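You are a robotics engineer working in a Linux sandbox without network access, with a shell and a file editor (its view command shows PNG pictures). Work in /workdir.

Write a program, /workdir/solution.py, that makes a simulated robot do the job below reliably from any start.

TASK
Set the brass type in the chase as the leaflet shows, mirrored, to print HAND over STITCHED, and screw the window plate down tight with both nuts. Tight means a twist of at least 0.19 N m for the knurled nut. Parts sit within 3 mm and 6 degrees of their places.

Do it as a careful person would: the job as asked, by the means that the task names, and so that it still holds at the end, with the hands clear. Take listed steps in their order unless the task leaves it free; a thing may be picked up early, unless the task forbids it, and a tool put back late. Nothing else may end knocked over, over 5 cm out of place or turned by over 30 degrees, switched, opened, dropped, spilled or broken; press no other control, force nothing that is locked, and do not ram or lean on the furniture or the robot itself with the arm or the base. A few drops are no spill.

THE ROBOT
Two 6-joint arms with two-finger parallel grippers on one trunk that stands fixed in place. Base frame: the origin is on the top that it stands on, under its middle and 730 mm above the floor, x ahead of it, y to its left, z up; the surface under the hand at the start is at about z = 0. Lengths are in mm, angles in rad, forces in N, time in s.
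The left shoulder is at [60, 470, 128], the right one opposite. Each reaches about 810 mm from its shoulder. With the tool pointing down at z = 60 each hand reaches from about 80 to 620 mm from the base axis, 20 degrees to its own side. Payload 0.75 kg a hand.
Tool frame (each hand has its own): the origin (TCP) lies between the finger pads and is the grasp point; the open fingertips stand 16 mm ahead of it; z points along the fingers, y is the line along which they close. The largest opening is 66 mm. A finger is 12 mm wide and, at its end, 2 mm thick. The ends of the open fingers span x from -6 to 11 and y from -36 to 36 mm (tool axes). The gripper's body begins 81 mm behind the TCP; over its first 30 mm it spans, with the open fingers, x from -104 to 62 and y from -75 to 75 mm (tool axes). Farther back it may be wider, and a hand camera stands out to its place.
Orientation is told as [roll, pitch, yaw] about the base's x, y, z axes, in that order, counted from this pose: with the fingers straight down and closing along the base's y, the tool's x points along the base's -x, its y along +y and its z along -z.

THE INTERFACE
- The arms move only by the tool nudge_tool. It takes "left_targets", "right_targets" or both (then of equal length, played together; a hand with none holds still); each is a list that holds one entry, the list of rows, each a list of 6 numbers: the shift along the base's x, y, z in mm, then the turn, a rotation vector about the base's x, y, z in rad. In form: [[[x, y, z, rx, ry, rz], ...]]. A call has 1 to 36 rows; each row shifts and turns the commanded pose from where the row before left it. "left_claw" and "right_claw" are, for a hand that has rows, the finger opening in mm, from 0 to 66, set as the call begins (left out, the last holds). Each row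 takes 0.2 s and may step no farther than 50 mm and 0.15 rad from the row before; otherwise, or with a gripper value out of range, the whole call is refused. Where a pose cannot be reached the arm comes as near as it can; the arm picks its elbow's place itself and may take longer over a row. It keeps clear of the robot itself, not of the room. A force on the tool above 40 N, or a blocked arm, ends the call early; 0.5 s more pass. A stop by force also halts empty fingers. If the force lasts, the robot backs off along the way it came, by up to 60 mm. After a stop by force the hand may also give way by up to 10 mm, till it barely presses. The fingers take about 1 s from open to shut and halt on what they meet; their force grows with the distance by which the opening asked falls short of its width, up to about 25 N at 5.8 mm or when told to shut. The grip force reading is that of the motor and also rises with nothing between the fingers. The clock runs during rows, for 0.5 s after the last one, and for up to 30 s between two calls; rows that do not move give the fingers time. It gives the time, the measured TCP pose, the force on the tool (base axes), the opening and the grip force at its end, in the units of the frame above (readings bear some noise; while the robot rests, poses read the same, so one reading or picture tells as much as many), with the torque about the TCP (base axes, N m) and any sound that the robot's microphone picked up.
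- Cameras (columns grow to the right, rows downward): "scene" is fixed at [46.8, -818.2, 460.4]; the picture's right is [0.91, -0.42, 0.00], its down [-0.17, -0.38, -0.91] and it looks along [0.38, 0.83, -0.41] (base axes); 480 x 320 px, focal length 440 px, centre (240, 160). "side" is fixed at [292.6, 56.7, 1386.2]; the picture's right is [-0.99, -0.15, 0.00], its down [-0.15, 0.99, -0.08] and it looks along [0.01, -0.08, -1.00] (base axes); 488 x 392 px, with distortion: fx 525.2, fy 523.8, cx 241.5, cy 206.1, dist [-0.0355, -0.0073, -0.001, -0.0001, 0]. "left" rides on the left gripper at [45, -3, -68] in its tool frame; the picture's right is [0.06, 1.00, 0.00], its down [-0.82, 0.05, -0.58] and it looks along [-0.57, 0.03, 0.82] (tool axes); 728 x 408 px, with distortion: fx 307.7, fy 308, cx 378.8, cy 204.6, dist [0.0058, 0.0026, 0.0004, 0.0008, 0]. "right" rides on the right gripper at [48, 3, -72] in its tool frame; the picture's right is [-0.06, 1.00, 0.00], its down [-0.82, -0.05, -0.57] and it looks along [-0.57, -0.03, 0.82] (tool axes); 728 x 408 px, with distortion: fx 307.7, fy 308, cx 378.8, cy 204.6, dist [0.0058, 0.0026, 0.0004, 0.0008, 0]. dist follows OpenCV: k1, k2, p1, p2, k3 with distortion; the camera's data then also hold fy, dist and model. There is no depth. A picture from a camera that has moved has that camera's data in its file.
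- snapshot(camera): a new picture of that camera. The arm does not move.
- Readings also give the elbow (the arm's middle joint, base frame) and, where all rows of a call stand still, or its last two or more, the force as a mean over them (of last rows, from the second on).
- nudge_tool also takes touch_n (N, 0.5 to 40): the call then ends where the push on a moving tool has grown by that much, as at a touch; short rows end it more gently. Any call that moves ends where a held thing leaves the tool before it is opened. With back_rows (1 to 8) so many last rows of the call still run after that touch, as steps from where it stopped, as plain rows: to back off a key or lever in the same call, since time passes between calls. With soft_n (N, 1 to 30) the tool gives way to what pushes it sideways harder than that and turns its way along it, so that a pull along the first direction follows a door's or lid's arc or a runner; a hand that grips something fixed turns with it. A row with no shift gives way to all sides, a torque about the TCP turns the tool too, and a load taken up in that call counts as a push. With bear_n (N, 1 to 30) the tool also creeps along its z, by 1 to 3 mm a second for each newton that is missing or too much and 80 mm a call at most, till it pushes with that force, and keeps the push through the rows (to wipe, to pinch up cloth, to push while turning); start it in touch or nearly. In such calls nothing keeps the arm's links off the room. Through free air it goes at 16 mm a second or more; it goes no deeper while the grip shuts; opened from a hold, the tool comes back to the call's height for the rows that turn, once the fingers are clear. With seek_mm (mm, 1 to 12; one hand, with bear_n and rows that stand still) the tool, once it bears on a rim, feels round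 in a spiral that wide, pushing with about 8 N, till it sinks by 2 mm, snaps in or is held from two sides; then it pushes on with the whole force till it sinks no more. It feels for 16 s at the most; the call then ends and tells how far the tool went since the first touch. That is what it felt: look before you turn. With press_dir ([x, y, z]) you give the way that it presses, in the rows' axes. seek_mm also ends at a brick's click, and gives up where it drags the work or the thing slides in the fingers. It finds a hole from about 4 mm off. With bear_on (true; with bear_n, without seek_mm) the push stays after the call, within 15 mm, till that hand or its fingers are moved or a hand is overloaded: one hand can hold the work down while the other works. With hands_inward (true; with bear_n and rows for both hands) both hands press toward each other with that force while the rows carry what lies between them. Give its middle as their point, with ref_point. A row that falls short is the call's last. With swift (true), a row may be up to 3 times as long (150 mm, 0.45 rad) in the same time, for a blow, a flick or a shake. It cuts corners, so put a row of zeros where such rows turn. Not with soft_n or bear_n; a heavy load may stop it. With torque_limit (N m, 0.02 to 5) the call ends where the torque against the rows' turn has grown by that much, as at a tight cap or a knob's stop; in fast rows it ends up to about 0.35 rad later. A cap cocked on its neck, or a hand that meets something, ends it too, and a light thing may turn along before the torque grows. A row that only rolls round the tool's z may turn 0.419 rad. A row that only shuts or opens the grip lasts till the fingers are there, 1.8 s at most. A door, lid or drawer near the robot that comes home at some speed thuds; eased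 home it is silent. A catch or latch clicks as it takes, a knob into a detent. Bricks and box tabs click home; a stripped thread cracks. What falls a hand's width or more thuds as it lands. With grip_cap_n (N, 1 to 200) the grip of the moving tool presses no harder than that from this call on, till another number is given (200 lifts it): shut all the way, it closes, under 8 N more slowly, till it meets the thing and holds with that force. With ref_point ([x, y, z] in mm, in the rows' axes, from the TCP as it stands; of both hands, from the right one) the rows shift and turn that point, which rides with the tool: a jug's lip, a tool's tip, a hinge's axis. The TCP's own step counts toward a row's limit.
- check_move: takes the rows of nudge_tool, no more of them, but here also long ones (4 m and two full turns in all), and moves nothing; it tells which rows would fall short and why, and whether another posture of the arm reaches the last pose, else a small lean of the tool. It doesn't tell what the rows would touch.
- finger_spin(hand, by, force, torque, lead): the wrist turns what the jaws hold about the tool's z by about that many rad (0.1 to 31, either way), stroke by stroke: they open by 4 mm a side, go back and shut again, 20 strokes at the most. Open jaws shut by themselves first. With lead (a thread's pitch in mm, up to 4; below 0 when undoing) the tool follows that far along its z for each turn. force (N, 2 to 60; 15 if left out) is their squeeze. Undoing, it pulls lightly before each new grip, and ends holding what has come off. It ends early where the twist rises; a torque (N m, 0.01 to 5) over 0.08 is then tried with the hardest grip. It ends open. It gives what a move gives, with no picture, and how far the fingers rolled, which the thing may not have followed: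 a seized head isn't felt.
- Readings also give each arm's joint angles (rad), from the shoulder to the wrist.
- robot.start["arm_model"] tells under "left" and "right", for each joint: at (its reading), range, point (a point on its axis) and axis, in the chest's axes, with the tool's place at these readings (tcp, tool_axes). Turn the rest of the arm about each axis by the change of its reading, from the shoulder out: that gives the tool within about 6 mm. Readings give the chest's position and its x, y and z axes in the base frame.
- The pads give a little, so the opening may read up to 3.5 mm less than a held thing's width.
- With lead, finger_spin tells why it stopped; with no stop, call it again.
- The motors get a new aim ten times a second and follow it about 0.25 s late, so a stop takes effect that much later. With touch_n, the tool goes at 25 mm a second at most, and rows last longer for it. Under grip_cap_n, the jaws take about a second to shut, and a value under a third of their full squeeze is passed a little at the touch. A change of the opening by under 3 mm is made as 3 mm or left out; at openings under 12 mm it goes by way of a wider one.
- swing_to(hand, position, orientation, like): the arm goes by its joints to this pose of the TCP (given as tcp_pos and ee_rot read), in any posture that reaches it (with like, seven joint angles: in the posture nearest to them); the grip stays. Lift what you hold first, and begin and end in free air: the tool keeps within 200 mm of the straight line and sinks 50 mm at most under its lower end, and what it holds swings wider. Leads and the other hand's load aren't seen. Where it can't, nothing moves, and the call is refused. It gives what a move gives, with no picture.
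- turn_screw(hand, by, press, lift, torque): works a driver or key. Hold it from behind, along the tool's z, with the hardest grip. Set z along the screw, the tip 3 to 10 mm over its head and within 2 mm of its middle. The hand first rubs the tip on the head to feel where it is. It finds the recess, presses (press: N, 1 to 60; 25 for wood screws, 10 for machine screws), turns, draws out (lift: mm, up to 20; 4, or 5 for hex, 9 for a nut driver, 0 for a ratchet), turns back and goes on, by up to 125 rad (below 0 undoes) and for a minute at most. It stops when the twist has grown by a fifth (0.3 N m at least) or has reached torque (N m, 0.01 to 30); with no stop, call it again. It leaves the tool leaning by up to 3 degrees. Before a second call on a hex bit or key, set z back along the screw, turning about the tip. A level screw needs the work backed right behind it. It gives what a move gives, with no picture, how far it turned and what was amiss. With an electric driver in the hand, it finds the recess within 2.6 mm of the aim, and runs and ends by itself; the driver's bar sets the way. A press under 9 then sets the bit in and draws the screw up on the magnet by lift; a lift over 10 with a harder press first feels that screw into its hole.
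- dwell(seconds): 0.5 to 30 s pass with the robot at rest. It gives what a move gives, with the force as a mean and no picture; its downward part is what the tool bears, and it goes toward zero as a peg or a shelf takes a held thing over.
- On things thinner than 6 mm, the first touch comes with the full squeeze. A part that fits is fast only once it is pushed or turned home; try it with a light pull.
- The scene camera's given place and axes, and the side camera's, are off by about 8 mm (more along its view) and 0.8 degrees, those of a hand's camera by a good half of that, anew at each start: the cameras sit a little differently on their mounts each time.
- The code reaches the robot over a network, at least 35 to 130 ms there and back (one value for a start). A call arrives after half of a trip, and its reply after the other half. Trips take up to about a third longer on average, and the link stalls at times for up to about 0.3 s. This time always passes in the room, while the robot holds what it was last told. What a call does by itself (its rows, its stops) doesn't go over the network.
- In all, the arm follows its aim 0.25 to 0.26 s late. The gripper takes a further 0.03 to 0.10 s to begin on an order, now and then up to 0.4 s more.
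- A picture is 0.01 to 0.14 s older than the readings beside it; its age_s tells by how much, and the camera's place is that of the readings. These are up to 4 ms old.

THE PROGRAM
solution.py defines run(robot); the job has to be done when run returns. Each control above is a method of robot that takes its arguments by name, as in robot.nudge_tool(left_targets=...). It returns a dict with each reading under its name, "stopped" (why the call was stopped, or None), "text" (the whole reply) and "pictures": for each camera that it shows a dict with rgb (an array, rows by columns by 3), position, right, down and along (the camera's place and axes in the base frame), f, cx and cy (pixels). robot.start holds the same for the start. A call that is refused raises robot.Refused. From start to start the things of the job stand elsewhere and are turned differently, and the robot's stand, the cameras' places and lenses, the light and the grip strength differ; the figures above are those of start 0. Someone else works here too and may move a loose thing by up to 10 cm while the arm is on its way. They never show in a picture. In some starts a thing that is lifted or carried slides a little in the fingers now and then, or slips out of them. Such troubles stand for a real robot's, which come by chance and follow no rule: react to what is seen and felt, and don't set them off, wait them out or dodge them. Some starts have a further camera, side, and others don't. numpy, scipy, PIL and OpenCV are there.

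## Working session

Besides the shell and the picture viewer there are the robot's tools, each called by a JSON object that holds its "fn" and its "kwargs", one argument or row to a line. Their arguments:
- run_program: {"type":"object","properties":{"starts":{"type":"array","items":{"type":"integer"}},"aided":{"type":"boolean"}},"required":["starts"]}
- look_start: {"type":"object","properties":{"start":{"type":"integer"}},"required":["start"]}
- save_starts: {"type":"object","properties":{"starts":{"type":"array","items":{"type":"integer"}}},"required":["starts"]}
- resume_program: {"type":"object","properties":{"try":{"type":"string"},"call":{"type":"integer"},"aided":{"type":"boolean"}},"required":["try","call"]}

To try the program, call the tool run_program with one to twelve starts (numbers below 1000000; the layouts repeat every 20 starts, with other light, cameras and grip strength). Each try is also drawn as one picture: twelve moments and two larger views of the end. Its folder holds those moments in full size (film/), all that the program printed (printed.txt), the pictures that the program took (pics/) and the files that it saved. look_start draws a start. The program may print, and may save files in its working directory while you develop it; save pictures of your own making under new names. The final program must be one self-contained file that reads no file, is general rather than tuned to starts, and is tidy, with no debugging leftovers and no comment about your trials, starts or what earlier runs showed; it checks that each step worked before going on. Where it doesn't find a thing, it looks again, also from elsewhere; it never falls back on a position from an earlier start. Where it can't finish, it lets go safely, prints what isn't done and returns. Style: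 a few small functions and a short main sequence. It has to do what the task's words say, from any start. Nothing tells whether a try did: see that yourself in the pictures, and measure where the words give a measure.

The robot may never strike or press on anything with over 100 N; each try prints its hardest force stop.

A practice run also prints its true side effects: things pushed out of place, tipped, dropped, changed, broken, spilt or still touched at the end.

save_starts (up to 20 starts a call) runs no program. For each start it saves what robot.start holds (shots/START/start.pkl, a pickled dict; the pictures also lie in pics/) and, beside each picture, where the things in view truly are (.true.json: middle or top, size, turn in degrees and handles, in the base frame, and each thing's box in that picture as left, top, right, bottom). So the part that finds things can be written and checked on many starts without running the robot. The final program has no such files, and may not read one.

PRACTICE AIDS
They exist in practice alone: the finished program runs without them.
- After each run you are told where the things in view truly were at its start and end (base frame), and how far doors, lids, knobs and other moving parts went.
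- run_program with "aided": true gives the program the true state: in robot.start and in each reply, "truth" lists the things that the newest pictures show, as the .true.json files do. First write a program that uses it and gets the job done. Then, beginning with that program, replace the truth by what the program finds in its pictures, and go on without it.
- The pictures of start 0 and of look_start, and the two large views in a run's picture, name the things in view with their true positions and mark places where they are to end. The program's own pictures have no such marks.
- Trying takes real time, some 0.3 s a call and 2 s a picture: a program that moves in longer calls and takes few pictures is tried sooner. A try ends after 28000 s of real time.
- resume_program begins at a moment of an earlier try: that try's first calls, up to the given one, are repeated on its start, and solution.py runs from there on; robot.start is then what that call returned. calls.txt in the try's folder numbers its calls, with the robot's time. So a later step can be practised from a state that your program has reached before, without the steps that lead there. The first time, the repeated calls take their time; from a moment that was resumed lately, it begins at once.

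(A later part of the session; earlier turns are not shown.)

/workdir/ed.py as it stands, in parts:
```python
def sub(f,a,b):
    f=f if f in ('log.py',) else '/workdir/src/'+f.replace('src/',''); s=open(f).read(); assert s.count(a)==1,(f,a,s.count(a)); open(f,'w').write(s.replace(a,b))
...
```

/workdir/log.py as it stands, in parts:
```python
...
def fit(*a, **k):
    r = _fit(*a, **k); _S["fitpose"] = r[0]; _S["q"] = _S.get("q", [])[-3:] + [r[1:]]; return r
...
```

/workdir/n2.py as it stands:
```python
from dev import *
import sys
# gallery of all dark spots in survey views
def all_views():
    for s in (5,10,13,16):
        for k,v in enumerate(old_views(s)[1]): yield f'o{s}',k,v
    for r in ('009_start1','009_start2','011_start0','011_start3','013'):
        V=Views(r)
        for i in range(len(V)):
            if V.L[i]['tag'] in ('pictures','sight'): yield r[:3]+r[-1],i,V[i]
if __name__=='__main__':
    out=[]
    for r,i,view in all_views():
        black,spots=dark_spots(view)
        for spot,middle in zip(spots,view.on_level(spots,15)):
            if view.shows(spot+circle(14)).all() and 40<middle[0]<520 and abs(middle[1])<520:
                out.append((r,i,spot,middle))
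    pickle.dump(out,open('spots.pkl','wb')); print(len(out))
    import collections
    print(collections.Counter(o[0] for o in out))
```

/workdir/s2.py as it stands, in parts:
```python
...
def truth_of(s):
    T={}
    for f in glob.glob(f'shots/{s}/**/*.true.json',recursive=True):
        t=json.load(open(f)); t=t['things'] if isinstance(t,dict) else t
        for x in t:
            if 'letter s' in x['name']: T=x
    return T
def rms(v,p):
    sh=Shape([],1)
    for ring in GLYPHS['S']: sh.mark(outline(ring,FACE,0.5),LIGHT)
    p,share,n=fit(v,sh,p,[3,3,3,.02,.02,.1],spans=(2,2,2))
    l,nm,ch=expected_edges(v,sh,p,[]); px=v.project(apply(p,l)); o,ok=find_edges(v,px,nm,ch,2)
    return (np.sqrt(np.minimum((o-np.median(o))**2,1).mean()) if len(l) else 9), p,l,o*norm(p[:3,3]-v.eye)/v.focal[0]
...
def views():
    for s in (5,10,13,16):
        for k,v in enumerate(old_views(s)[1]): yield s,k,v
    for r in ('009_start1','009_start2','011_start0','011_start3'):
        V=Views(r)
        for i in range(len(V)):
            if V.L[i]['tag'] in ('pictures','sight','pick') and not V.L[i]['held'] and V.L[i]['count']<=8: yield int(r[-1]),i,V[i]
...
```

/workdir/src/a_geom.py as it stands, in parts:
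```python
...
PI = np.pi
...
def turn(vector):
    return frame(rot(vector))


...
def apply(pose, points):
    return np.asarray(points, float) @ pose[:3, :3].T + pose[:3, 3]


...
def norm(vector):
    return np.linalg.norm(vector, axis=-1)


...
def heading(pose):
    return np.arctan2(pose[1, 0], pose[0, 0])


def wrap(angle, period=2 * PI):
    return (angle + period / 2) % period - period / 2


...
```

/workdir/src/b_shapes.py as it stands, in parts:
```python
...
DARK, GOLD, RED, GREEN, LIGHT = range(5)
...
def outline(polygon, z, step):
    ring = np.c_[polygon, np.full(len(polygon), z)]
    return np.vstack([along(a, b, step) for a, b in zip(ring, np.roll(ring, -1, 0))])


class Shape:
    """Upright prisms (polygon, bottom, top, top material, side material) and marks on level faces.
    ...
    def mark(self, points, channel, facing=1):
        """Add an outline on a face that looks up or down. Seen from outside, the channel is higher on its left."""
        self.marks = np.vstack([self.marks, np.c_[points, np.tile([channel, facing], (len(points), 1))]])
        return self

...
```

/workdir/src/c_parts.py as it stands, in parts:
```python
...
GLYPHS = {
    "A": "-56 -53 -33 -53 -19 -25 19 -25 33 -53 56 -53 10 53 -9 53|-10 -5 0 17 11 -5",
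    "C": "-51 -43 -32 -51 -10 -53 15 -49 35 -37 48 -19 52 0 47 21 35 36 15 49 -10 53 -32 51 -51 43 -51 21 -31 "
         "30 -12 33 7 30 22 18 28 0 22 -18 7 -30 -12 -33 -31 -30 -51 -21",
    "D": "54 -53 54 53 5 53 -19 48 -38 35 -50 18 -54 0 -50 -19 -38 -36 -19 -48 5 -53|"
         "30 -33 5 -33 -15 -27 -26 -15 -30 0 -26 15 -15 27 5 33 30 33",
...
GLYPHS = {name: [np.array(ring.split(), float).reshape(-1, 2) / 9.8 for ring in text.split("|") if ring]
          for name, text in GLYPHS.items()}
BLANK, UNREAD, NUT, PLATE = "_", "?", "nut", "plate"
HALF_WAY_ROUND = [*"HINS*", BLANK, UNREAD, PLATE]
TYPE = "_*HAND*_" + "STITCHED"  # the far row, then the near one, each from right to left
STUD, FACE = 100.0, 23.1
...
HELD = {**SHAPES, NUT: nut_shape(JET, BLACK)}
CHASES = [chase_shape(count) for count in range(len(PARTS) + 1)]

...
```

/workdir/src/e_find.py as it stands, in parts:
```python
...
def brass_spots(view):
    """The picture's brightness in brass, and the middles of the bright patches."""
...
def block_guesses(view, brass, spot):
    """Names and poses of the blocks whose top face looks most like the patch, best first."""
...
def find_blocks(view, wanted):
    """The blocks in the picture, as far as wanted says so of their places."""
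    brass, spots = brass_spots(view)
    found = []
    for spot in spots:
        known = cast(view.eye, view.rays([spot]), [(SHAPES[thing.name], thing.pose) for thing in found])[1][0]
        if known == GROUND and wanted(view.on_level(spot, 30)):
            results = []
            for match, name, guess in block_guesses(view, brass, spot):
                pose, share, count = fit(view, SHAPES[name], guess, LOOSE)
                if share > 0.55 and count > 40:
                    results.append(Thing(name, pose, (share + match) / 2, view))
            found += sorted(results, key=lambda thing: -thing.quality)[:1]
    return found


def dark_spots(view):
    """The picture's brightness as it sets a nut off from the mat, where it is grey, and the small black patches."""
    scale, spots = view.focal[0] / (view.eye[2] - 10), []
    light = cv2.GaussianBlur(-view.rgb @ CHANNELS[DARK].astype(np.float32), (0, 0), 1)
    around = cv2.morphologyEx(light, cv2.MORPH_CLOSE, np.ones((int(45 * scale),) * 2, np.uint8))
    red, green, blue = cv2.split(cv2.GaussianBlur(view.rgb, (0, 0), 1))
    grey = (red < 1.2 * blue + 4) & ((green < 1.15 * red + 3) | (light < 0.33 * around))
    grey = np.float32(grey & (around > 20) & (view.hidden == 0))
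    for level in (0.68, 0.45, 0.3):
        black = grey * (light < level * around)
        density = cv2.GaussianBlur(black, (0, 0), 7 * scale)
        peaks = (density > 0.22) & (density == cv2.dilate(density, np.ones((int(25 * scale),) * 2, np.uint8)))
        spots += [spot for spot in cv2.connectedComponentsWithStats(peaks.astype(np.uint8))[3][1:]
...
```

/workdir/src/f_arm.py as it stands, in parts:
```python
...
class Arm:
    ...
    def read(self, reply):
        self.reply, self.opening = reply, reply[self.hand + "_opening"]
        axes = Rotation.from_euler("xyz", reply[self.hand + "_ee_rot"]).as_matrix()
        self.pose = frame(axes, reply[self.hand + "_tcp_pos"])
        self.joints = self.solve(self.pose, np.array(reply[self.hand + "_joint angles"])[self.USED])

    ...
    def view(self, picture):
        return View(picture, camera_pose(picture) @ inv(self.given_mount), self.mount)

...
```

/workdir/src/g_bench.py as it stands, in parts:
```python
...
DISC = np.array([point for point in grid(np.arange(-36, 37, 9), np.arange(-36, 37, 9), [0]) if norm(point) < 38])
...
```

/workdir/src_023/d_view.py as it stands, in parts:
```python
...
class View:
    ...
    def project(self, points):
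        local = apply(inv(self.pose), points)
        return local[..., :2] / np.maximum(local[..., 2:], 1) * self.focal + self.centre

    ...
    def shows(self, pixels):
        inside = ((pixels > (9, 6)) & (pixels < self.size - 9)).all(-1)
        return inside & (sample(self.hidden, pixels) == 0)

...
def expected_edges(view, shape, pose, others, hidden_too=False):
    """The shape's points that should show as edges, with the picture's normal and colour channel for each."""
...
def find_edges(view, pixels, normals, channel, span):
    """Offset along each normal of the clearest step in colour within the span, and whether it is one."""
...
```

```bash
cd /workdir && cat src/i_move.py src/j_set.py src/k_clamp.py src/w_main.py
```

```text
# ---------------------------------------------------------------- taking and putting down

def refit(view, thing, reach, others=()):
    """The thing as it shows in a new picture, if it is within reach of where it was."""
    shape, free = SHAPES[thing.name], 0.001 if thing.name == NUT else 0.1
    if thing.name == PLATE:
        pose, share, count = locate(view, shape, thing.pose, reach, others)
    else:
        guess = search(view, shape, thing.pose, (reach, reach, reach / 2), 1.5, others=others)[0]
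        pose, share, count = fit(view, shape, guess, [8, 8, 8, .04, .04, free], others, axes=guess[:3, :3])
    if share < (0.4 if thing.name == NUT else 0.5) or count < 30:
        raise Trouble(f"the {title(thing.name)} is not where it was")
    return Thing(thing.name, pose, share, view)


def sight(bench, hint, grip):
    """Look at a known thing from just above; what really lies there, if anything."""
    bench.use(grip.arm)
    grip.arm.travel(grip.thing.pose @ grip.hold @ shift(-8, 0, HOVER), max(grip.opening, 50))
    view = grip.arm.look()
    bench.note_room(view)
    seen = bench.note_things(view, middle_of(hint))
    bench.forget(hint)
    seen = [thing for thing in seen if could_be(thing, hint.name) or hint.name == UNREAD != NUT != thing.name]
    seen = [thing for thing in seen if norm(middle_of(thing)[:2] - middle_of(hint)[:2]) < 60]
    if hint.name == PLATE or bench.under(hint) and all(apart(thing, hint) > 12 for thing in seen):
        seen = [refit(view, hint, 36 if hint.name == PLATE else 9, bench.under(hint))]
        bench.things += seen
    return min(seen, key=lambda thing: norm(middle_of(thing) - middle_of(hint)), default=None)


def could_be(thing, name):
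    """Whether it is the part of that name, or a block whose face does not show."""
    return thing.name == name or name in [*TYPE, UNREAD] and thing.name in (BLANK, UNREAD) and (
        thing.name == UNREAD or not stands(thing))


def find(bench, name, seat):
    """Bring a hand over a thing that could be the named part; the grip for it."""
    thing, searches, last = None, 0, bench.chase[:3, 3]
    for _ in range(25):
        known = [other for other in bench.things if could_be(other, name)]
        hint = thing or max(known, default=None, key=lambda other: (
            worth(other) + 0.1 * stands(other) + 0.2 * (other.name == name)
            - norm(middle_of(other) - (bench.chase @ seat)[:3, 3]) / 2000))
        if hint is None:
            if searches == 3:
                break
            searches += 1
            bench.search_for([name, UNREAD][:1 + (name in TYPE)], last)
            continue
        last, grip = middle_of(hint), choose_grip(bench, hint, seat)
        if grip is None:
            bench.forget(hint)
            thing = None
            continue
        turned = norm(between(grip.arm.pose, grip.thing.pose @ grip.hold)[3:])
        if thing and grip.arm is bench.arm and turned < 0.45:
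            return grip
        thing = sight(bench, hint, grip)
        thing = thing if thing and could_be(thing, name) else None
    raise Unfinished(f"the {title(name)} was not found within reach")


def pick(bench, grip):
    """Close in on the thing by sight, take it and lift it."""
    arm, thing = grip.arm, grip.thing
    bench.failed.append(thing.pose @ grip.hold)
    up, reach = 18, 9
    for _ in range(6):
        goal = thing.pose @ grip.hold @ shift(z=up)
        arm.go(goal, pace=20 if reach > 5 else 9, opening=grip.opening)
        arm.settle(goal, 2 if up else 1.2, 2)
        thing = refit(arm.look(), thing, reach, bench.under(thing))
        off = abs((inv(thing.pose @ grip.hold) @ arm.pose)[:3, 3])
        if (off < (1.4, 2.5, 1.8)).all():
            break
        up, reach = 0 if off[1] < 3 and off[0] < 5 else min(up, 14), 4.5
    if (off > (3.5, 4, 3.5)).any():
        raise Trouble(f"the hand does not get to the {title(thing.name)}")
    arm.grip(0)
    if arm.opening < 6:
        raise Trouble("the fingers shut on nothing")
    bench.forget(*[other for other in bench.things if other.view is grip.thing.view
                   and norm(middle_of(other) - middle_of(grip.thing)) < 5])
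    centring = shift(y=-(inv(thing.pose @ grip.hold) @ arm.pose)[1, 3])
    arm.held = grip._replace(thing=thing, hold=inv(thing.pose) @ arm.pose @ centring)
    arm.go(shift(z=15) @ arm.pose, shift(z=HOVER) @ arm.pose, pace=20)
    bench.note_room(watch_held(arm))
    bench.failed.pop()


def watch_held(arm, others=()):
    """A new picture, with the hold brought up to date from it, and the held thing masked."""
    view, thing = arm.look(), arm.held.thing
    if arm.opening < 6:
        raise Trouble(f"the {title(thing.name)} is not in the fingers")
    shape, known, axes = HELD[thing.name], view.hand @ inv(arm.held.hold), view.hand[:3, :3]
    turns = {NUT: (.008, .002, .0002), PLATE: (.016, .012, .004)}.get(thing.name, (.004, .012, .004))
    spread = np.array([.5, .2, .5, *turns])
    pose, share, count = fit(view, shape, known, spread, others, (3, 2, 2), axes)
    pad, best = view.hand @ inv(PAD), 1.3 * share * count
    for lean in (0, 0.2, -0.2, 0.45, -0.45)[:1 if thing.name in (BLANK, NUT) else 5]:
        if share > 0.65:
            break
        guess = search(view, shape, pad @ turn(Y * lean) @ inv(pad) @ known, (6, 6, 6), 1.5, others=others)[0]
        result = fit(view, shape, guess, 5 * spread, others, (4, 3, 2, 2), axes)
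        if result[1] * result[2] > best and abs((inv(known) @ result[0])[:3, 3] @ (inv(known) @ view.hand)[:3, 1]) < 2.5:
            (pose, share, count), best = result, result[1] * result[2]
    arm.held = arm.held._replace(thing=thing._replace(pose=pose, quality=share), hold=inv(pose) @ view.hand)
    if thing.name != PLATE:
        view.hide(view.silhouette(arm.held.thing))
    return view


def lower(arm, goal):
    """Go down to about the goal in short steps, till the held thing rests on something."""
    arm.go(goal @ shift(z=14), shift(z=14) @ goal, pace=20)
    for z in range(9, -20, -5):
        before = arm.pose[2, 3]
        arm.push(shift(z=z) @ goal, pace=3)
        if before - arm.pose[2, 3] < 2 and arm.pose[2, 3] - goal[2, 3] - z > 4:
            break


def let_go(arm, opening):
    arm.relax(lowering=0.8)
    arm.grip(opening)
    arm.held = None
    arm.go(arm.pose @ shift(z=18), arm.pose @ shift(z=HOVER - 10), pace=14)


def put_aside(bench, seat):
    """Put the held thing on a bare part of the mat, upright if it can be, for a better grip."""
    arm = bench.arm
    for _ in range(5):
        _, hand, rested = resting_place(bench, arm.held, seat)
        if hand is None:
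            raise Unfinished("there is no room on the mat")
        if norm(between(arm.pose, hand @ shift(z=HOVER)) * [1, 1, 1, 100, 100, 100]) < 35:
            break
        arm.travel(hand @ shift(z=HOVER))
        bench.note_room(watch_held(arm))
    opening = arm.held.opening
    lower(arm, hand)
    let_go(arm, opening)
    bench.things.append(rested._replace(quality=1))


def regain(bench):
    """After trouble: lift the hand clear, make its aim known again, and note where a lost thing should be."""
    arm = bench.arm
    below = arm.pose[:3, 3] * (1, 1, 0) + Z * MAT
    if arm.held and arm.opening < 6:
        bench.things.append(Thing(arm.held.thing.name, upright(*below, heading(arm.held.thing.pose))))
        arm.held = None
    opening = None if arm.held else min(max(arm.opening + 10, 23), 66)
    arm.send([arm.aim] * 4 + [shift(z=max(20, TRAVEL - arm.pose[2, 3])) @ arm.aim], opening, grip_cap_n=FULL)
    arm.swing(arm.rest(arm.joints), arm.joints)
    if arm.joints[4] < 0.1:  # the wrist has flipped over
        arm.park()


# ---------------------------------------------------------------- setting the parts

def watch_chase(bench, reach, others=()):
    """Bring the chase's pose and the hold up to date from one picture."""
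    arm, shape = bench.arm, CHASES[bench.count]
    view = watch_held(arm, [(shape, bench.chase)] * (reach < 12)) if arm.held else arm.look()
    others = [(HELD[arm.held.thing.name], arm.held.thing.pose)] if arm.held else others
    for wider in (reach, max(reach, 12), 33)[:1 + 2 * (reach < 33)]:
        pose, share, count = locate(view, shape, bench.chase, wider, others)
        if share > 0.5 and count > 60:
            bench.chase = pose
            return view
    raise ChaseLost("the chase is not where it was")


def offset(bench, seat, pose):
    """How far a pose is from the seat: along and about the seat's axes."""
    return between(np.eye(4), inv(bench.chase @ seat) @ pose)


def over(bench, seat, x, y, z, tilt=0.0, dip=0.0, yaw=0.0):
    """The hand's pose with the held part this far from its seat, its far edge tilted down and its left end dipped."""
    return bench.chase @ seat @ upright(x, y, z, yaw) @ turn([-tilt, -dip, 0]) @ bench.arm.held.hold


def approach(bench, seat, place):
    bench.arm.travel(over(bench, seat, *place))
    watch_chase(bench, 33)


def hover(bench, seat, place, within):
    """Bring the held part to a place just over its seat, by sight."""
    arm, blocked = bench.arm, 0
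    for reach in (8, 2, 2, 2, 2):
        arm.go(over(bench, seat, *place), pace=12)
        arm.settle(over(bench, seat, *place), min(within), 2)
        blocked += offset(bench, seat, arm.pose @ inv(arm.held.hold))[2] > place[2] + 7
        if blocked == 2:
            raise Trouble("something lies in the way")
        watch_chase(bench, reach)
        if (abs(offset(bench, seat, arm.held.thing.pose)[:3] - place[:3]) < within).all():
            break


def set_block(bench, seat):
    """Lower the block with one edge of its foot first, sweep it into the corner of the slot, then stand it straight."""
    arm, name = bench.arm, PARTS[bench.count]
    approach(bench, seat, (-7, -3, 46, 0.12))
    for firm in (0, 1.5, 3):
        hover(bench, seat, (-5.5, -3, 10.5, 0.12), (2.5, 2, 4.5))
        if not fit_to_set(name, arm.held.hold, 2.5):
            break
        arm.go(over(bench, seat, -5, -3, 3, 0.12), pace=4)
        steps = [(2 + firm, -3, 2.5, 0.12), (1 + firm, -3, 0, 0.12), (1 + firm, 3 + firm, -1, 0.12), (1 + firm, 0.5, -1.5)]
        for farther in (3, 4.5, 0):
            for step in steps:
                arm.push(over(bench, seat, *step), pace=3)
            watch_chase(bench, 2)
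            off = offset(bench, seat, arm.held.thing.pose)
            if off[0] > -1.3 or off[2] > 2.6:
                break
            steps = [(farther + firm, 0, -0.5)]
        if (abs(off) < (2.5, 1.5, 2.6, .06, .1, .08)).all():
            let_go(arm, 23)
            return True
        arm.go(shift(z=12) @ arm.pose, pace=6)
    return False


def set_plate(bench, seat):
    """Hook the far window over its row, then rock the plate level so that the near row and the studs pass too."""
    arm, slant = bench.arm, (0.17, 0.015)
    approach(bench, seat, (0, 0, 45))
    for firm in (3, 5, 4):
        hover(bench, seat, (-2.5, 2.5, 24, *slant), (1.5, 1.5, 4))
        arm.go(over(bench, seat, -2.5, 2.5, 17.5, *slant), pace=4)
        steps = [(-2.5, 2.5, 13.5, *slant), (-2.5, -1 - firm, 11.5, *slant), (1 + firm, -firm, 10.5, *slant), (0, firm, 9.5, 0.17),
                 (0, firm, 8.5, 0.06), (0, -firm, 7.5, 0.06), (0, -firm, 6), (0, firm, 4), (0, 0, -1)]
        for _ in range(3):
            arm.push(*[over(bench, seat, *step) for step in steps], pace=3)
            watch_chase(bench, 2)
            x, y, z = offset(bench, seat, arm.held.thing.pose)[:3]
            if z < 5:
                let_go(arm, 66)
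                return True
            steps = [(firm * np.cos(a), firm * np.sin(a), z - 4, 0, 0, 0.012 * np.sin(2.5 * a)) for a in np.arange(13)]
            steps.append((0, 0, z - 7))
        arm.go(shift(z=12) @ arm.pose, pace=6)
    return False


WOUND, UNWOUND, ON_TIP = -2.9, 2.95, 6.3  # the last joint at the ends of a stroke; a loose nut's height over its seat
WIDE = 37  # the opening round a nut


def across(bench, seat):
    """The nut's seat, turned so that a hand over it looks across the chase with most of a stroke before it."""
    seats = [seat @ turn(Z * side * PI / 2) for side in (-1, 1)]
    return max(seats, key=lambda seat: wrap(bench.arm.winding(bench.chase @ seat) + 0.25))


def start_nut(bench, seat):
    """Press the nut lightly on its stud, and slide it about till the stud's tip takes it."""
    arm, aim = bench.arm, np.zeros(2)
    seat = across(bench, seat) @ turn(-Z * heading(arm.held.hold))
    approach(bench, seat, (0, 0, 45))
    hover(bench, seat, (0, 0, 11.5), (1.2, 1.2, 2.5))
    arm.go(over(bench, seat, 0, 0, 8), pace=2)
    for _ in range(6):
        arm.push(over(bench, seat, *aim, 5), pace=1.5)
        watch_chase(bench, 2)
        off = offset(bench, seat, arm.held.thing.pose)
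        if norm(off[:2]) < 0.9 and off[2] < ON_TIP + 1.2:
            arm.relax()
            arm.grip(WIDE)
            arm.held = None
            return True
        aim = 0.6 * aim - off[:2] - 0.5 * unit(off[:2])
    arm.go(shift(z=12) @ arm.pose, pace=6)
    return False


def surround_nut(bench, seat, height, aside=0.0):
    """Bring the open fingers round the nut on its stud, clear of the plate; the nut's height over its seat."""
    arm = bench.arm
    roll_open(arm, arm.winding(bench.chase @ seat))
    for _ in range(10):
        view = watch_chase(bench, 8, [(MOUNTED[NUT], bench.chase @ seat @ shift(z=height))])
        pose, share, _ = fit(view, MOUNTED[NUT], bench.chase @ seat @ shift(z=height), [1, 1, 2, .02, .02, .0002],
                             [(CHASES[bench.count], bench.chase)], (8, 4, 2, 2))
        height = offset(bench, seat, pose)[2] if share > 0.6 else height
        hand = bench.chase @ seat @ shift(aside, 0, 14.9 + 0.35 * height)
        off = abs(between(np.eye(4), inv(hand) @ arm.pose))
        if (off < (2.2, 2.5, 1.3 + 0.2 * height, .035, .035, .2)).all():
            arm.relax(hand)
            return height
        if off[1] > 4.5 and off[2] > 4 + height or off[1] > 9:
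            arm.go(arm.pose @ shift(z=max(0, 20 - off[2])), hand @ shift(z=20), pace=12)
        else:
            arm.go(hand, pace=8)
            arm.settle(hand, 1.3)
    raise Trouble("the fingers do not get round the nut")


def roll_open(arm, angle):
    if arm.roll(angle - arm.winding(), torque_limit=0.12):
        raise Trouble("the open fingers have met something")


def grip_nut(bench, seat, force):
    bench.arm.grip(0, grip_cap_n=force)
    if bench.arm.opening < 15:
        bench.on_stud = False
        bench.things.append(Thing(NUT, bench.chase @ seat))
        raise Trouble("the nut is not on its stud")


def screw_down(bench, seat):
    """Run the nut down with a light grip, stroke by stroke, and tighten it with the hardest."""
    arm, seat, height = bench.arm, across(bench, seat), ON_TIP
    if norm(offset(bench, seat, arm.pose)[:3]) > 35:
        arm.travel(bench.chase @ seat @ shift(z=HOVER), WIDE)
        watch_chase(bench, 33)
    for _ in range(20):
        high = height > 2.2
        height = surround_nut(bench, seat, height, 0 if high else 1.5)
        if high and height > 2:
            roll_open(arm, UNWOUND)
            grip_nut(bench, seat, 8)
            arm.roll(WOUND - UNWOUND, torque_limit=0.1)
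            tight, height = False, height - 0.9
        else:
            grip_nut(bench, seat, FULL)
            tight = tighten(arm)
        arm.grip(WIDE, grip_cap_n=FULL)
        if tight:
            arm.go(arm.pose @ shift(z=18), arm.pose @ shift(z=HOVER), pace=14)
            return True
    return False


def tighten(arm):
    """One stroke in short steps; whether the twist has risen well over that of a tight nut and stayed there."""
    twists = []
    while arm.winding() > WOUND + 0.3 and arm.opening > 21 and sum(twist > 0.25 for twist in twists) < 4:
        arm.roll(-0.3 if twists and twists[-1] < 0.1 else -0.06)
        twists.append(arm.reply[arm.hand + "_moment"][2])
    arm.relax()
    return sum(twist > 0.25 for twist in twists) >= 4


# ---------------------------------------------------------------- the job

def title(name):
    return {BLANK: "blank", "*": "lozenge", UNREAD: "block", NUT: NUT, PLATE: PLATE}.get(name, name + " block")


def seated(bench, thing):
    """Whether the thing is the next part and sits in its place, or is a nut on its stud."""
    name, seat = PARTS[bench.count], SEATS[bench.count]
    limits = (4, 4, 10, .2, .2, 4) if name == NUT else (3, 2.5, 3, .09, .09, .09)
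    return thing.name == name and any((abs(offset(bench, seat, twin.pose)) < limits).all() for twin in twins(thing))


def in_place(bench):
    """Whether the part just let go of shows in its seat. If not, it is noted as a loose thing there."""
    view = watch_chase(bench, 8)
    thing = Thing(PARTS[bench.count], bench.chase @ SEATS[bench.count], 2)
    pose, share, _ = fit(view, SHAPES[thing.name], thing.pose, [2, 2, 2, .02, .02, .04], bench.under(thing))
    if share > 0.55 and seated(bench, thing._replace(pose=pose)):
        return True
    bench.things.append(thing)
    return False


def ready(bench):
    """Whether the hand holds the next part so that it can put it in."""
    name, seat, held = PARTS[bench.count], SEATS[bench.count], bench.arm.held
    return (held.direct and held.thing.name == name and fit_to_set(name, held.hold, 2.5)
            and effort(bench.arm, over(bench, seat, 0, 0, 0)) < np.inf)


def attempt(bench):
    """Fetch the next part and put it in, or else put it on the mat for a better grip; whether it is mounted."""
    name, seat = PARTS[bench.count], SEATS[bench.count]
    if not (bench.arm.held or bench.on_stud):
        grip = find(bench, name, seat)
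        if not seated(bench, grip.thing):
            pick(bench, grip)
        else:
            bench.forget(*[thing for thing in bench.things if apart(thing, grip.thing) < 5])
            if name != NUT:
                return True
            bench.on_stud = True
    if bench.arm.held:
        if not (ready(bench) and {PLATE: set_plate, NUT: start_nut}.get(name, set_block)(bench, seat)):
            put_aside(bench, seat)
            return False
        bench.on_stud = name == NUT
    return screw_down(bench, seat) if bench.on_stud else in_place(bench)


def mount(bench):
    """Mount the next part, beginning again after trouble."""
    trouble, bench.failed, bench.on_stud = None, [], False
    for _ in range(14):
        try:
            if trouble:
                regain(bench)
            if isinstance(trouble, ChaseLost):
                bench.find_chase()
            trouble = None
            if attempt(bench):
                bench.count += 1
                return
        except (Trouble, bench.arm.robot.Refused) as error:
            trouble = error
    raise Unfinished(f"the {title(PARTS[bench.count])} could not be put in")


def prepare(bench):
    """Calibrate the cameras and find the things."""
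    for _ in range(3):
        try:
            for arm in bench.arms:
                arm.calibrate()
            return bench.survey()
        except (Trouble, bench.arms[0].robot.Refused):
            bench.use(None)
    raise Unfinished("the chase was not found")


def retire(bench):
    """Put down whatever is held, and take the hands clear."""
    for _ in range(3):
        try:
            if bench.arm:
                regain(bench)
                if bench.arm.held:
                    put_aside(bench, SEATS[bench.count])
            return bench.use(None)
        except (Trouble, Unfinished, bench.arm.robot.Refused):
            pass


def run(robot):
    bench = Bench(robot)
    try:
        prepare(bench)
        while bench.count < len(PARTS):
            mount(bench)
        print("The type is set and both nuts are tight.")
    except Unfinished as reason:
        print(f"Not done: {reason}. Still to mount: {', '.join(title(name) for name in PARTS[bench.count:])}.")
    finally:
        retire(bench)
```

```bash
cd /workdir && cat log.py s2.py dev.py v2.py mkres.py x3.py; ls runs
```

```text
import pickle as _pk, time as _time, sys as _sys, traceback as _tb
np.set_printoptions(precision=1, suppress=True, linewidth=190)
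READS,  LOG, _S = [], [], dict(t=0, calls=0)
def d6(a, b):
    m = inv(a) @ b
    return np.r_[m[:3, 3], np.degrees(rotvec(m))]
def _p(t): return "%s%s %s %.2f" % (t.name, "" if stands(t) else "~%.1f" % t.pose[2, 2], np.r_[middle_of(t), np.degrees(heading(t.pose))].round().astype(int), t.quality)
def _logged_look(self):
    reply = self.robot.snapshot(camera=self.hand)
    pic, t = reply["pictures"][self.hand], reply.get("truth") or []
    t = t["things"] if isinstance(t, dict) else t
    if _S["bench"].count >= 16 and _S.get("truth"):
        for x in t:
            if "plate" in x["name"] or "nut" in x["name"]: print("        TRUE", *[v for k, v in x.items() if k != "box"])
    v = self.view(pic).hide_fingers(self.opening)
    f = _sys._getframe(1)
    while f.f_code.co_name in ("watch_held", "watch_chase", "w", "hover"): f = f.f_back
    LOG.append(dict(pic={**pic, "rgb": cv2.imencode(".png", pic["rgb"])[1]}, hand=v.hand, mount=self.mount, op=self.opening, h=self.hand, tag=f.f_code.co_name, t=self.reply["time"],
                    chase=_S["bench"].chase, count=_S["bench"].count, truth=t, held=self.held and (self.held.thing.name, self.held.hold)))
    v.n = len(LOG) - 1
    return v
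Arm.look = _logged_look
_read = Arm.read
def _logged_read(self, reply):
    _S["t"] = reply["time"]; _S["calls"] += 1; _read(self, reply)
    if hasattr(self, "aim"): READS.append((reply["time"], self.hand, self.joints, self.solve(self.aim, self.joints), reply[self.hand + "_wrist_force"], reply[self.hand + "_moment"], self.forward(self.joints)[1], self.opening, _sys._getframe(2).f_code.co_name))
Arm.read = _logged_read
_binit = Bench.__init__
def _init(self, robot):
    _S["bench"] = self; _binit(self, robot)
Bench.__init__ = _init
def _wrap(name, before=None, after=None, space=None):
    space = space or globals()
    f = space[name] if isinstance(space, dict) else getattr(space, name)
    def w(*a, **k):
        if before: print(before(*a, **k))
        r = f(*a, **k)
        if after:
            t = after(r, *a, **k)
            if t: print(t)
        return r
    if isinstance(space, dict): space[name] = w
    else: setattr(space, name, w)
def _state(b):
    return dict(chase=b.chase, count=b.count, things=[t._replace(view=None)[:3] for t in b.things], free=b.free, green=b.green, mounts=[a.mount for a in b.arms], t=_S["t"], n=len(LOG))
STATES = []
def _mount(b):
    name = PARTS[b.count]; _S["seat"] = SEATS[b.count]; STATES.append(_state(b))
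    return "== %s %d  t=%.0f view %d real %.0f cpu %.0f" % (name, b.count, _S["t"], len(LOG), _time.time() - _T0, _time.process_time())
_wrap("mount", _mount)
_wrap("survey", None, lambda r, b: "survey chase %s free %d\n  " % (None if b.chase is None else d6(np.eye(4), b.chase), b.free.sum()) + "\n  ".join(map(_p, b.things)), Bench)
_wrap("search_for", lambda b, n, near: "  SEARCH %s near %s view %d" % (n, near, len(LOG)), None, Bench)
_wrap("sight", None, lambda r, b, h, g: "  sight v%d %s -> %s" % (len(LOG) - 1, _p(h), r and _p(r)))
_wrap("pick", lambda b, g: "  pick %s cost %.2f direct %d lean %s op %.0f hold %s" % (g.arm.hand, g.cost, g.direct, g.lean, g.opening, d6(np.eye(4), g.hold)),
      lambda r, b, g: "   held v%d op %.1f off %s" % (len(LOG) - 1, g.arm.opening, d6(g.hold, g.arm.held.hold)))
_wrap("put_aside", None, lambda r, b, s: "  ASIDE v%d %s" % (len(LOG) - 1, _p(b.things[-1])))
_fit = fit
def fit(*a, **k):
    r = _fit(*a, **k); _S["fitpose"] = r[0]; _S["q"] = _S.get("q", [])[-3:] + [r[1:]]; return r
_wrap("watch_chase", None, lambda r, b, reach, o=(): "    v%d %s q %.2f %.2f/%d C %s F %s" % (len(LOG) - 1, b.arm.held and d6(b.chase @ _S["seat"], b.arm.held.thing.pose), b.arm.held.thing.quality if b.arm.held else 0, *_S["q"][-1], d6(np.eye(4), b.chase)[[0, 1, 2, 5]], np.array(b.arm.reply[b.arm.hand + "_wrist_force"]).round().astype(int)))
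_wrap("in_place", None, lambda r, b: "   IN PLACE %s %s q %.2f/%d" % (r, d6(b.chase @ _S["seat"], _S["fitpose"]), *_S["q"][-1]))
def _roll(r, a, angle, *k, **kk):
    f = _sys._getframe(2).f_code.co_name; _S.setdefault("tw", [])
    if f == "tighten": _S["tw"].append("%.2f:%.2f" % (a.winding(), a.reply[a.hand + "_moment"][2]))
    if r: return "     ROLL STOP %s %.2f j6 %.2f op %.1f %s" % (f, angle, a.joints[5], a.opening, r[:70])
    if f == "screw_down": return "     stroke op %.1f" % a.opening
_wrap("roll", None, _roll, Arm)
def _tight(r, a):
    t, _S["tw"] = _S["tw"], []
    if r: _S.setdefault("nutarm", []).append(a)
    return "     TIGHTEN %s op %.1f %s" % (r, a.opening, " ".join(t))
_wrap("tighten", None, _tight)
_wrap("surround_nut", None, lambda r, b, s, h, a=0: "   NUT v%d h %.1f -> %.1f fit %s q %.2f/%d hand %s" % (len(LOG) - 1, h, r, d6(b.chase @ s, _S["fitpose"]), *_S["q"][-1], d6(b.chase @ s, b.arm.pose)))
_wrap("regain", lambda b: "   TROUBLE %s" % (_sys._getframe(2).f_locals.get("trouble") or _sys._getframe(3).f_locals.get("trouble")))
_wrap("find_chase", lambda b: "  FIND CHASE", None, Bench)
_T0 = _time.time()
_run = run
def run(robot):
    try: globals().get("main", _run)(robot)
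    except Exception: _tb.print_exc(file=_sys.stdout)
    finally:
        print("END t=%.0f calls %d views %d real %.0f cpu %.0f" % (_S["t"], _S["calls"], len(LOG), _time.time() - _T0, _time.process_time()))
        _pk.dump(LOG, open("log.pkl", "wb")); _pk.dump(READS, open("reads.pkl", "wb")); _pk.dump(STATES + [_state(_S["bench"])], open("states.pkl", "wb"))
from n2 import *
import json
def truth_of(s):
    T={}
    for f in glob.glob(f'shots/{s}/**/*.true.json',recursive=True):
        t=json.load(open(f)); t=t['things'] if isinstance(t,dict) else t
        for x in t:
            if 'letter s' in x['name']: T=x
    return T
def rms(v,p):
    sh=Shape([],1)
    for ring in GLYPHS['S']: sh.mark(outline(ring,FACE,0.5),LIGHT)
    p,share,n=fit(v,sh,p,[3,3,3,.02,.02,.1],spans=(2,2,2))
    l,nm,ch=expected_edges(v,sh,p,[]); px=v.project(apply(p,l)); o,ok=find_edges(v,px,nm,ch,2)
    return (np.sqrt(np.minimum((o-np.median(o))**2,1).mean()) if len(l) else 9), p,l,o*norm(p[:3,3]-v.eye)/v.focal[0]
D=[]
def views():
    for s in (5,10,13,16):
        for k,v in enumerate(old_views(s)[1]): yield s,k,v
    for r in ('009_start1','009_start2','011_start0','011_start3'):
        V=Views(r)
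        for i in range(len(V)):
            if V.L[i]['tag'] in ('pictures','sight','pick') and not V.L[i]['held'] and V.L[i]['count']<=8: yield int(r[-1]),i,V[i]
TT={}
for s,i,v in views():
    T=TT.setdefault(s,None) or TT.__setitem__(s,truth_of(s)) or TT[s]
    if not T or T['tilt']>10: continue
    c=np.array(T['centre'])
    if not v.shows(v.project(c+Z*10+DISC*0.25)).all(): continue
    f=[t for t in find_blocks(v,lambda p:norm(p[:2]-c[:2])<30) if t.name=='S']
    if not f: continue
    p=f[0].pose; right=abs(wrap(heading(p)-np.radians(T['yaw'])))<1
    if not right: p=p@turn(Z*PI)
    a,b=rms(v,p),rms(v,p@turn(Z*PI)); sa,sb=[fit(v,SHAPES['S'],q,LOOSE)[1] for q in (p,p@turn(Z*PI))]
    d=norm(p[:3,3]-v.eye)
    print(s,i,'d %.0f'%d,right,'rms %.2f %.2f'%(a[0],b[0]),'share %.2f %.2f'%(sa,sb),'' if a[0]<b[0] else 'WRONG')
    if d<200: D.append((a[2],a[3]))
pickle.dump(D,open('sd.pkl','wb'))
import glob,pickle,time
for _f in sorted(glob.glob('/workdir/src/[a-w]_*.py')): exec(compile(open(_f).read(),_f,'exec'))
np.set_printoptions(precision=2,suppress=True,linewidth=190)
def show(im): return np.clip(255*(np.maximum(im[...,::-1],0)/230.)**0.7,0,255).astype(np.uint8)
def draw(v,bodies,box=None,sc=4,others=()):
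    if box is None:
        c=v.project(bodies[0][1][:3,3]).astype(int); box=(c[0]-45,c[1]-45,c[0]+45,c[1]+45)
    x0,y0,x1,y1=box; im=cv2.copyMakeBorder(show(v.rgb),300,300,300,300,0)[max(0,y0+300):y1+300,max(0,x0+300):x1+300]
    if im.shape[:2]!=(y1-y0,x1-x0): im=np.zeros((y1-y0,x1-x0,3),np.uint8)
    im=cv2.resize(im,None,fx=sc,fy=sc,interpolation=cv2.INTER_CUBIC)
    for i,(sh,p) in enumerate(bodies):
        l,n,ch=expected_edges(v,sh,p,[b for j,b in enumerate(bodies) if j!=i]+list(others))
        for u,c in zip((v.project(apply(p,l))-[x0,y0]+.5)*sc-.5,ch): cv2.circle(im,tuple((u*16).astype(int)),16 if sc>1.5 else 8,[(255,255,0),(255,0,0),(0,255,255),(0,255,0),(0,0,255)][c],-1,cv2.LINE_AA,4)
    return im
def sheet(ims,cols,out='view/a.png'):
    ims=list(ims);H=max(i.shape[0] for i in ims);W=max(i.shape[1] for i in ims)
    ims=[cv2.copyMakeBorder(i,0,H-i.shape[0],0,W-i.shape[1],0) for i in ims]
    while len(ims)%cols: ims.append(ims[0]*0)
    cv2.imwrite(out,np.vstack([np.hstack(ims[i:i+cols]) for i in range(0,len(ims),cols)]))
def label(im,t): cv2.putText(im,str(t),(3,14),0,0.5,(255,255,255),3); cv2.putText(im,str(t),(3,14),0,0.5,(0,0,0),1); return im
def read_hand(r,h): return frame(Rotation.from_euler('xyz',r[h+'_ee_rot']).as_matrix(),r[h+'_tcp_pos'])
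def old_views(s):
    L=pickle.load(open(f'runs/006_start{s}/log.pkl','rb')); st=L[0]['o']; out=[]; M={}
    given={h:inv(read_hand(st,h))@camera_pose(st['pictures'][h]) for h in HANDS}
    for l in L:
        if l['kind']=='snap' and l['tag']=='op66':
            h=l['h']; p=l['o']['pictures'][h]; M[h],q=find_mount(View(p,camera_pose(p)@inv(given[h]),given[h]),l['rd'][h+'_opening'])
    for l in L:
        if l['kind']=='snap':
            h=l['h']; p=l['o']['pictures'][h]; v=View(p,camera_pose(p)@inv(given[h]),M[h]).hide_fingers(l['rd'][h+'_opening']); v.tag=l['tag']; v.h=h; out.append(v)
    return st,out,M
def tname(n): return '_' if 'blank' in n else '*' if 'loz' in n else n[7].upper()
def d6(a,b):
    m=inv(a)@b; return np.r_[m[:3,3],np.degrees(rotvec(m))]
class Views:
    def __init__(s,run): s.L=pickle.load(open(glob.glob(f'/workdir/runs/{run}*/log.pkl')[0],'rb'))
    def __len__(s): return len(s.L)
    def __getitem__(s,i):
        l=s.L[i]; v=View({**l['pic'],'rgb':cv2.imdecode(l['pic']['rgb'],1)},l['hand'],l['mount']).hide_fingers(l['op']); v.tag=l['tag']; v.h=l['h']; v.op=l['op']; v.l=l; return v
from dev import *
import sys
V=Views(sys.argv[1]); idx=eval(sys.argv[2]); cols=int(sys.argv[3]); y1=int(sys.argv[4]) if len(sys.argv)>4 else 408; sc=float(sys.argv[5]) if len(sys.argv)>5 else 1
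x0,x1=(int(sys.argv[6]),int(sys.argv[7])) if len(sys.argv)>6 else (0,728)
sheet([label(cv2.resize(show(V[i].rgb)[:y1,x0:x1],None,fx=sc,fy=sc,interpolation=cv2.INTER_AREA if sc<1 else cv2.INTER_CUBIC),f'{i} {V.L[i]["tag"]}') for i in idx],cols)
# mkres.py run start idx -> res.py : restore(robot) gives the bench as at states[idx] of that run
import sys,pickle,base64,zlib,glob
run,start,idx=sys.argv[1],int(sys.argv[2]),int(sys.argv[3])
s=pickle.load(open(f'shots/{start}/start.pkl','rb'))
s['pictures']={h:{k:v for k,v in s['pictures'][h].items() if k!='rgb'} for h in ('left','right')}
st=pickle.load(open(glob.glob(f'runs/{run}*/states.pkl')[0],'rb'))[idx]
blob=base64.b64encode(zlib.compress(pickle.dumps((s,st)))).decode()
open('res.py','w').write(f'''

def restore(robot):
    import base64, zlib
    s, st = _pk.loads(zlib.decompress(base64.b64decode("{blob}")))
    class Proxy:
        start = s
    bench = Bench(Proxy)
    for arm, m in zip(bench.arms, st["mounts"]):
        arm.robot, arm.mount = robot, m
        arm.read(robot.start)
    bench.chase, bench.count, bench.free, bench.green = st["chase"], st["count"], st["free"], st["green"]
    bench.things = [Thing(*t) for t in st["things"]]
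    bench.surveys = 1
    for arm in bench.arms:
        if norm(arm.pose[:3, 3] - (230, 380 * arm.side, 250)) > 30: bench.arm = arm
        arm.swing(shift(z=10) @ arm.pose)
    bench.arm = bench.arm or bench.arms[0]
    print("restored", bench.count, bench.arm.hand, [_p(t) for t in bench.things])
    return bench
''')
print(st['count'],st['t'],[t[0] for t in st['things']])

def main(robot):
    bench = restore(robot)
    while bench.count < len(PARTS): mount(bench)
    bench.count = 17; _S["seat"] = SEATS[17]
    for arm in bench.arms:
        if effort(arm, bench.chase @ SEATS[17] @ shift(z=15)) < np.inf: break
    print("RECHECK")
    bench.use(_S["nutarm"][0]); 
    arm, seat = bench.arm, across(bench, SEATS[17])
    arm.travel(bench.chase @ seat @ shift(z=HOVER), WIDE); watch_chase(bench, 33)
    surround_nut(bench, seat, 0.7, 1.5); grip_nut(bench, seat, FULL); tighten(arm); arm.grip(WIDE)
    bench.count = 19
    retire(bench)
_reg = regain
def regain(b):
    _S["tr"] = _S.get("tr", 0) + 1
    _reg(b)
    if _S["tr"] > 3: raise RuntimeError("enough")
002_start1
003_start1
004_start1
005_start1
006_start10
006_start13
006_start16
006_start5
007_start1
008_start1
009_start1
009_start2
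010_start2
011_start0
011_start3
012_start3
013_start3
014_start3
015_start3
016_start3
017_start3
018_start3
019_start3
020_start3
021_start3
022_start3
023_start3
024_start3
025_start3
```

```bash
cd /workdir && cat > s3.py <<'EOF'
src=open('s2.py').read().split("TT={}")[0]
exec(src)
TT={}
def ncc(v,c):
    brass,spots=brass_spots(v)
    spot=min(spots,key=lambda s:norm(s-v.project(c)))
    global HALF_WAY_ROUND
    import dev
    g=block_guesses(v,brass,spot)
    return [(m,p) for m,n,p in g if n=='S']
import dev
dev.HALF_WAY_ROUND.remove('S')
for s,i,v in views():
    T=TT.setdefault(s,None) or TT.__setitem__(s,truth_of(s)) or TT[s]
    if not T or T['tilt']>10: continue
    c=np.array(T['centre'])
    if not v.shows(v.project(c+Z*10+DISC*0.25)).all(): continue
    f=[t for t in find_blocks(v,lambda p:norm(p[:2]-c[:2])<30) if t.name=='S']
    if not f: continue
    p=f[0].pose; right=abs(wrap(heading(p)-np.radians(T['yaw'])))<1
    if not right: p=p@turn(Z*PI)
    g=ncc(v,apply(p,Z*23))
    a=max([m for m,q in g if q[:3,0]@p[:3,0]>0],default=0); b=max([m for m,q in g if q[:3,0]@p[:3,0]<0],default=0)
    ra,rb=rms(v,p)[0],rms(v,p@turn(Z*PI))[0]
    print(s,i,'d %.0f'%norm(p[:3,3]-v.eye),right,'ncc %.3f %.3f  %+.3f'%(a,b,a-b),'rms %.2f %.2f'%(ra,rb))
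EOF
python3 s3.py
```

```text
5 19 d 306 True ncc 0.897 0.885  +0.012 rms 0.19 0.21
5 21 d 235 False ncc 0.919 0.916  +0.002 rms 0.18 0.33
5 26 d 195 True ncc 0.938 0.933  +0.006 rms 0.20 0.24
5 27 d 149 True ncc 0.932 0.930  +0.003 rms 0.17 0.33
10 18 d 300 False ncc 0.894 0.892  +0.002 rms 0.10 0.17
10 19 d 240 True ncc 0.956 0.947  +0.008 rms 0.19 0.28
10 23 d 222 True ncc 0.911 0.907  +0.004 rms 0.17 0.20
10 25 d 156 True ncc 0.974 0.968  +0.006 rms 0.16 0.30
10 28 d 155 True ncc 0.973 0.961  +0.011 rms 0.17 0.36
13 19 d 271 True ncc 0.913 0.907  +0.007 rms 0.16 0.23
13 23 d 275 True ncc 0.959 0.954  +0.005 rms 0.26 0.32
13 28 d 147 True ncc 0.970 0.970  +0.001 rms 0.25 0.38
16 20 d 290 True ncc 0.867 0.857  +0.010 rms 0.22 0.26
16 26 d 198 True ncc 0.863 0.846  +0.018 rms 0.18 0.27
16 28 d 150 True ncc 0.965 0.951  +0.014 rms 0.29 0.43
16 29 d 152 True ncc 0.950 0.934  +0.016 rms 0.33 0.48
1 14 d 319 True ncc 0.912 0.905  +0.008 rms 0.18 0.26
1 15 d 283 False ncc 0.921 0.914  +0.007 rms 0.15 0.24
1 16 d 309 False ncc 0.878 0.874  +0.004 rms 0.18 0.22
1 17 d 363 True ncc 0.849 0.847  +0.002 rms 0.30 0.31
1 18 d 425 True ncc 0.802 0.797  +0.005 rms 0.45 0.46
1 20 d 219 True ncc 0.937 0.930  +0.007 rms 0.18 0.27
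1 34 d 200 True ncc 0.973 0.964  +0.009 rms 0.23 0.40
1 35 d 170 True ncc 0.768 0.000  +0.768 rms 0.21 0.35
1 123 d 194 True ncc 0.949 0.943  +0.007 rms 0.23 0.30
1 138 d 178 True ncc 0.967 0.954  +0.013 rms 0.23 0.37
1 139 d 142 True ncc 0.944 0.932  +0.012 rms 0.25 0.42
1 140 d 127 True ncc 0.947 0.936  +0.011 rms 0.31 0.47
1 141 d 118 True ncc 0.944 0.930  +0.014 rms 0.30 0.48
1 252 d 172 True ncc 0.951 0.941  +0.010 rms 0.21 0.31
1 253 d 138 True ncc 0.948 0.940  +0.008 rms 0.23 0.39
1 254 d 124 True ncc 0.955 0.950  +0.004 rms 0.24 0.38
1 255 d 111 True ncc 0.960 0.955  +0.005 rms 0.25 0.42
2 6 d 388 True ncc 0.866 0.857  +0.009 rms 0.24 0.33
2 13 d 361 True ncc 0.934 0.931  +0.002 rms 0.21 0.23
2 16 d 291 True ncc 0.899 0.891  +0.008 rms 0.21 0.26
2 17 d 327 True ncc 0.859 0.853  +0.006 rms 0.22 0.26
2 18 d 381 True ncc 0.817 0.810  +0.007 rms 0.31 0.37
2 19 d 403 True ncc 0.845 0.837  +0.008 rms 0.32 0.38
2 89 d 247 True ncc 0.834 0.828  +0.007 rms 0.15 0.24
0 10 d 361 False ncc 0.816 0.817  -0.000 rms 0.32 0.34
0 11 d 340 True ncc 0.815 0.814  +0.001 rms 0.35 0.35
0 12 d 299 True ncc 0.883 0.881  +0.002 rms 0.19 0.24
0 17 d 311 True ncc 0.874 0.874  -0.000 rms 0.19 0.25
3 12 d 308 True ncc 0.961 0.955  +0.006 rms 0.22 0.26
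3 17 d 273 True ncc 0.935 0.925  +0.010 rms 0.19 0.26
3 18 d 301 True ncc 0.897 0.890  +0.007 rms 0.15 0.23
3 19 d 321 True ncc 0.892 0.886  +0.005 rms 0.18 0.22
3 98 d 167 True ncc 0.961 0.949  +0.013 rms 0.26 0.33
```

```bash
cd /workdir && cat > /tmp/e.py <<'EOF'
from ed import *
sub('src/c_parts.py','HALF_WAY_ROUND = [*"HINS*", BLANK','HALF_WAY_ROUND = [*"HIN*", BLANK')
sub('src/c_parts.py','CHASES = [chase','FACE_OF_S = Shape([], 1.0).mark(outline(GLYPHS["S"][0], FACE, 0.5), LIGHT)\nCHASES = [chase')
sub('src/e_find.py','''            found += sorted(results, key=lambda thing: -thing.quality)[:1]
    return found
''','''            found += sorted(results, key=lambda thing: -thing.quality)[:1]
    return [way_round(view, thing) if thing.name == "S" else thing for thing in found]


def way_round(view, thing):
    """An S is not quite the same upside down: the way round in which its outline fits more evenly."""
    def misfit(guess):
        pose = fit(view, FACE_OF_S, guess, [3, 3, 3, .02, .02, .1], spans=(2, 2, 2))[0]
        local, normals, channel = expected_edges(view, FACE_OF_S, pose, [])
        if not len(local):
            return 1
        offset = find_edges(view, view.project(apply(pose, local)), normals, channel, 2)[0]
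        return np.minimum((offset - np.median(offset)) ** 2, 1).mean()

    return thing._replace(pose=min(thing.pose, thing.pose @ turn(Z * PI), key=misfit))
''')
EOF
PYTHONPATH=. python3 /tmp/e.py && cat ed.py && python3 s2.py | awk '{print $5}' | sort | uniq -c; ./build.sh log.py; python3 -c "import solution"; cp -r src src_025
```

```text
def sub(f,a,b):
    f=f if f in ('log.py',) else '/workdir/src/'+f.replace('src/',''); s=open(f).read(); assert s.count(a)==1,(f,a,s.count(a)); open(f,'w').write(s.replace(a,b))
def cut(f,a,b,new):
    """replace from marker a up to (not incl.) marker b (None = end)"""
    f=f if f in ('log.py',) else '/workdir/src/'+f.replace('src/',''); s=open(f).read(); i=s.index(a); j=len(s) if b is None else s.index(b,i+1); open(f,'w').write(s[:i]+new+s[j:])
      1 False
     48 True
1684 solution.py
```

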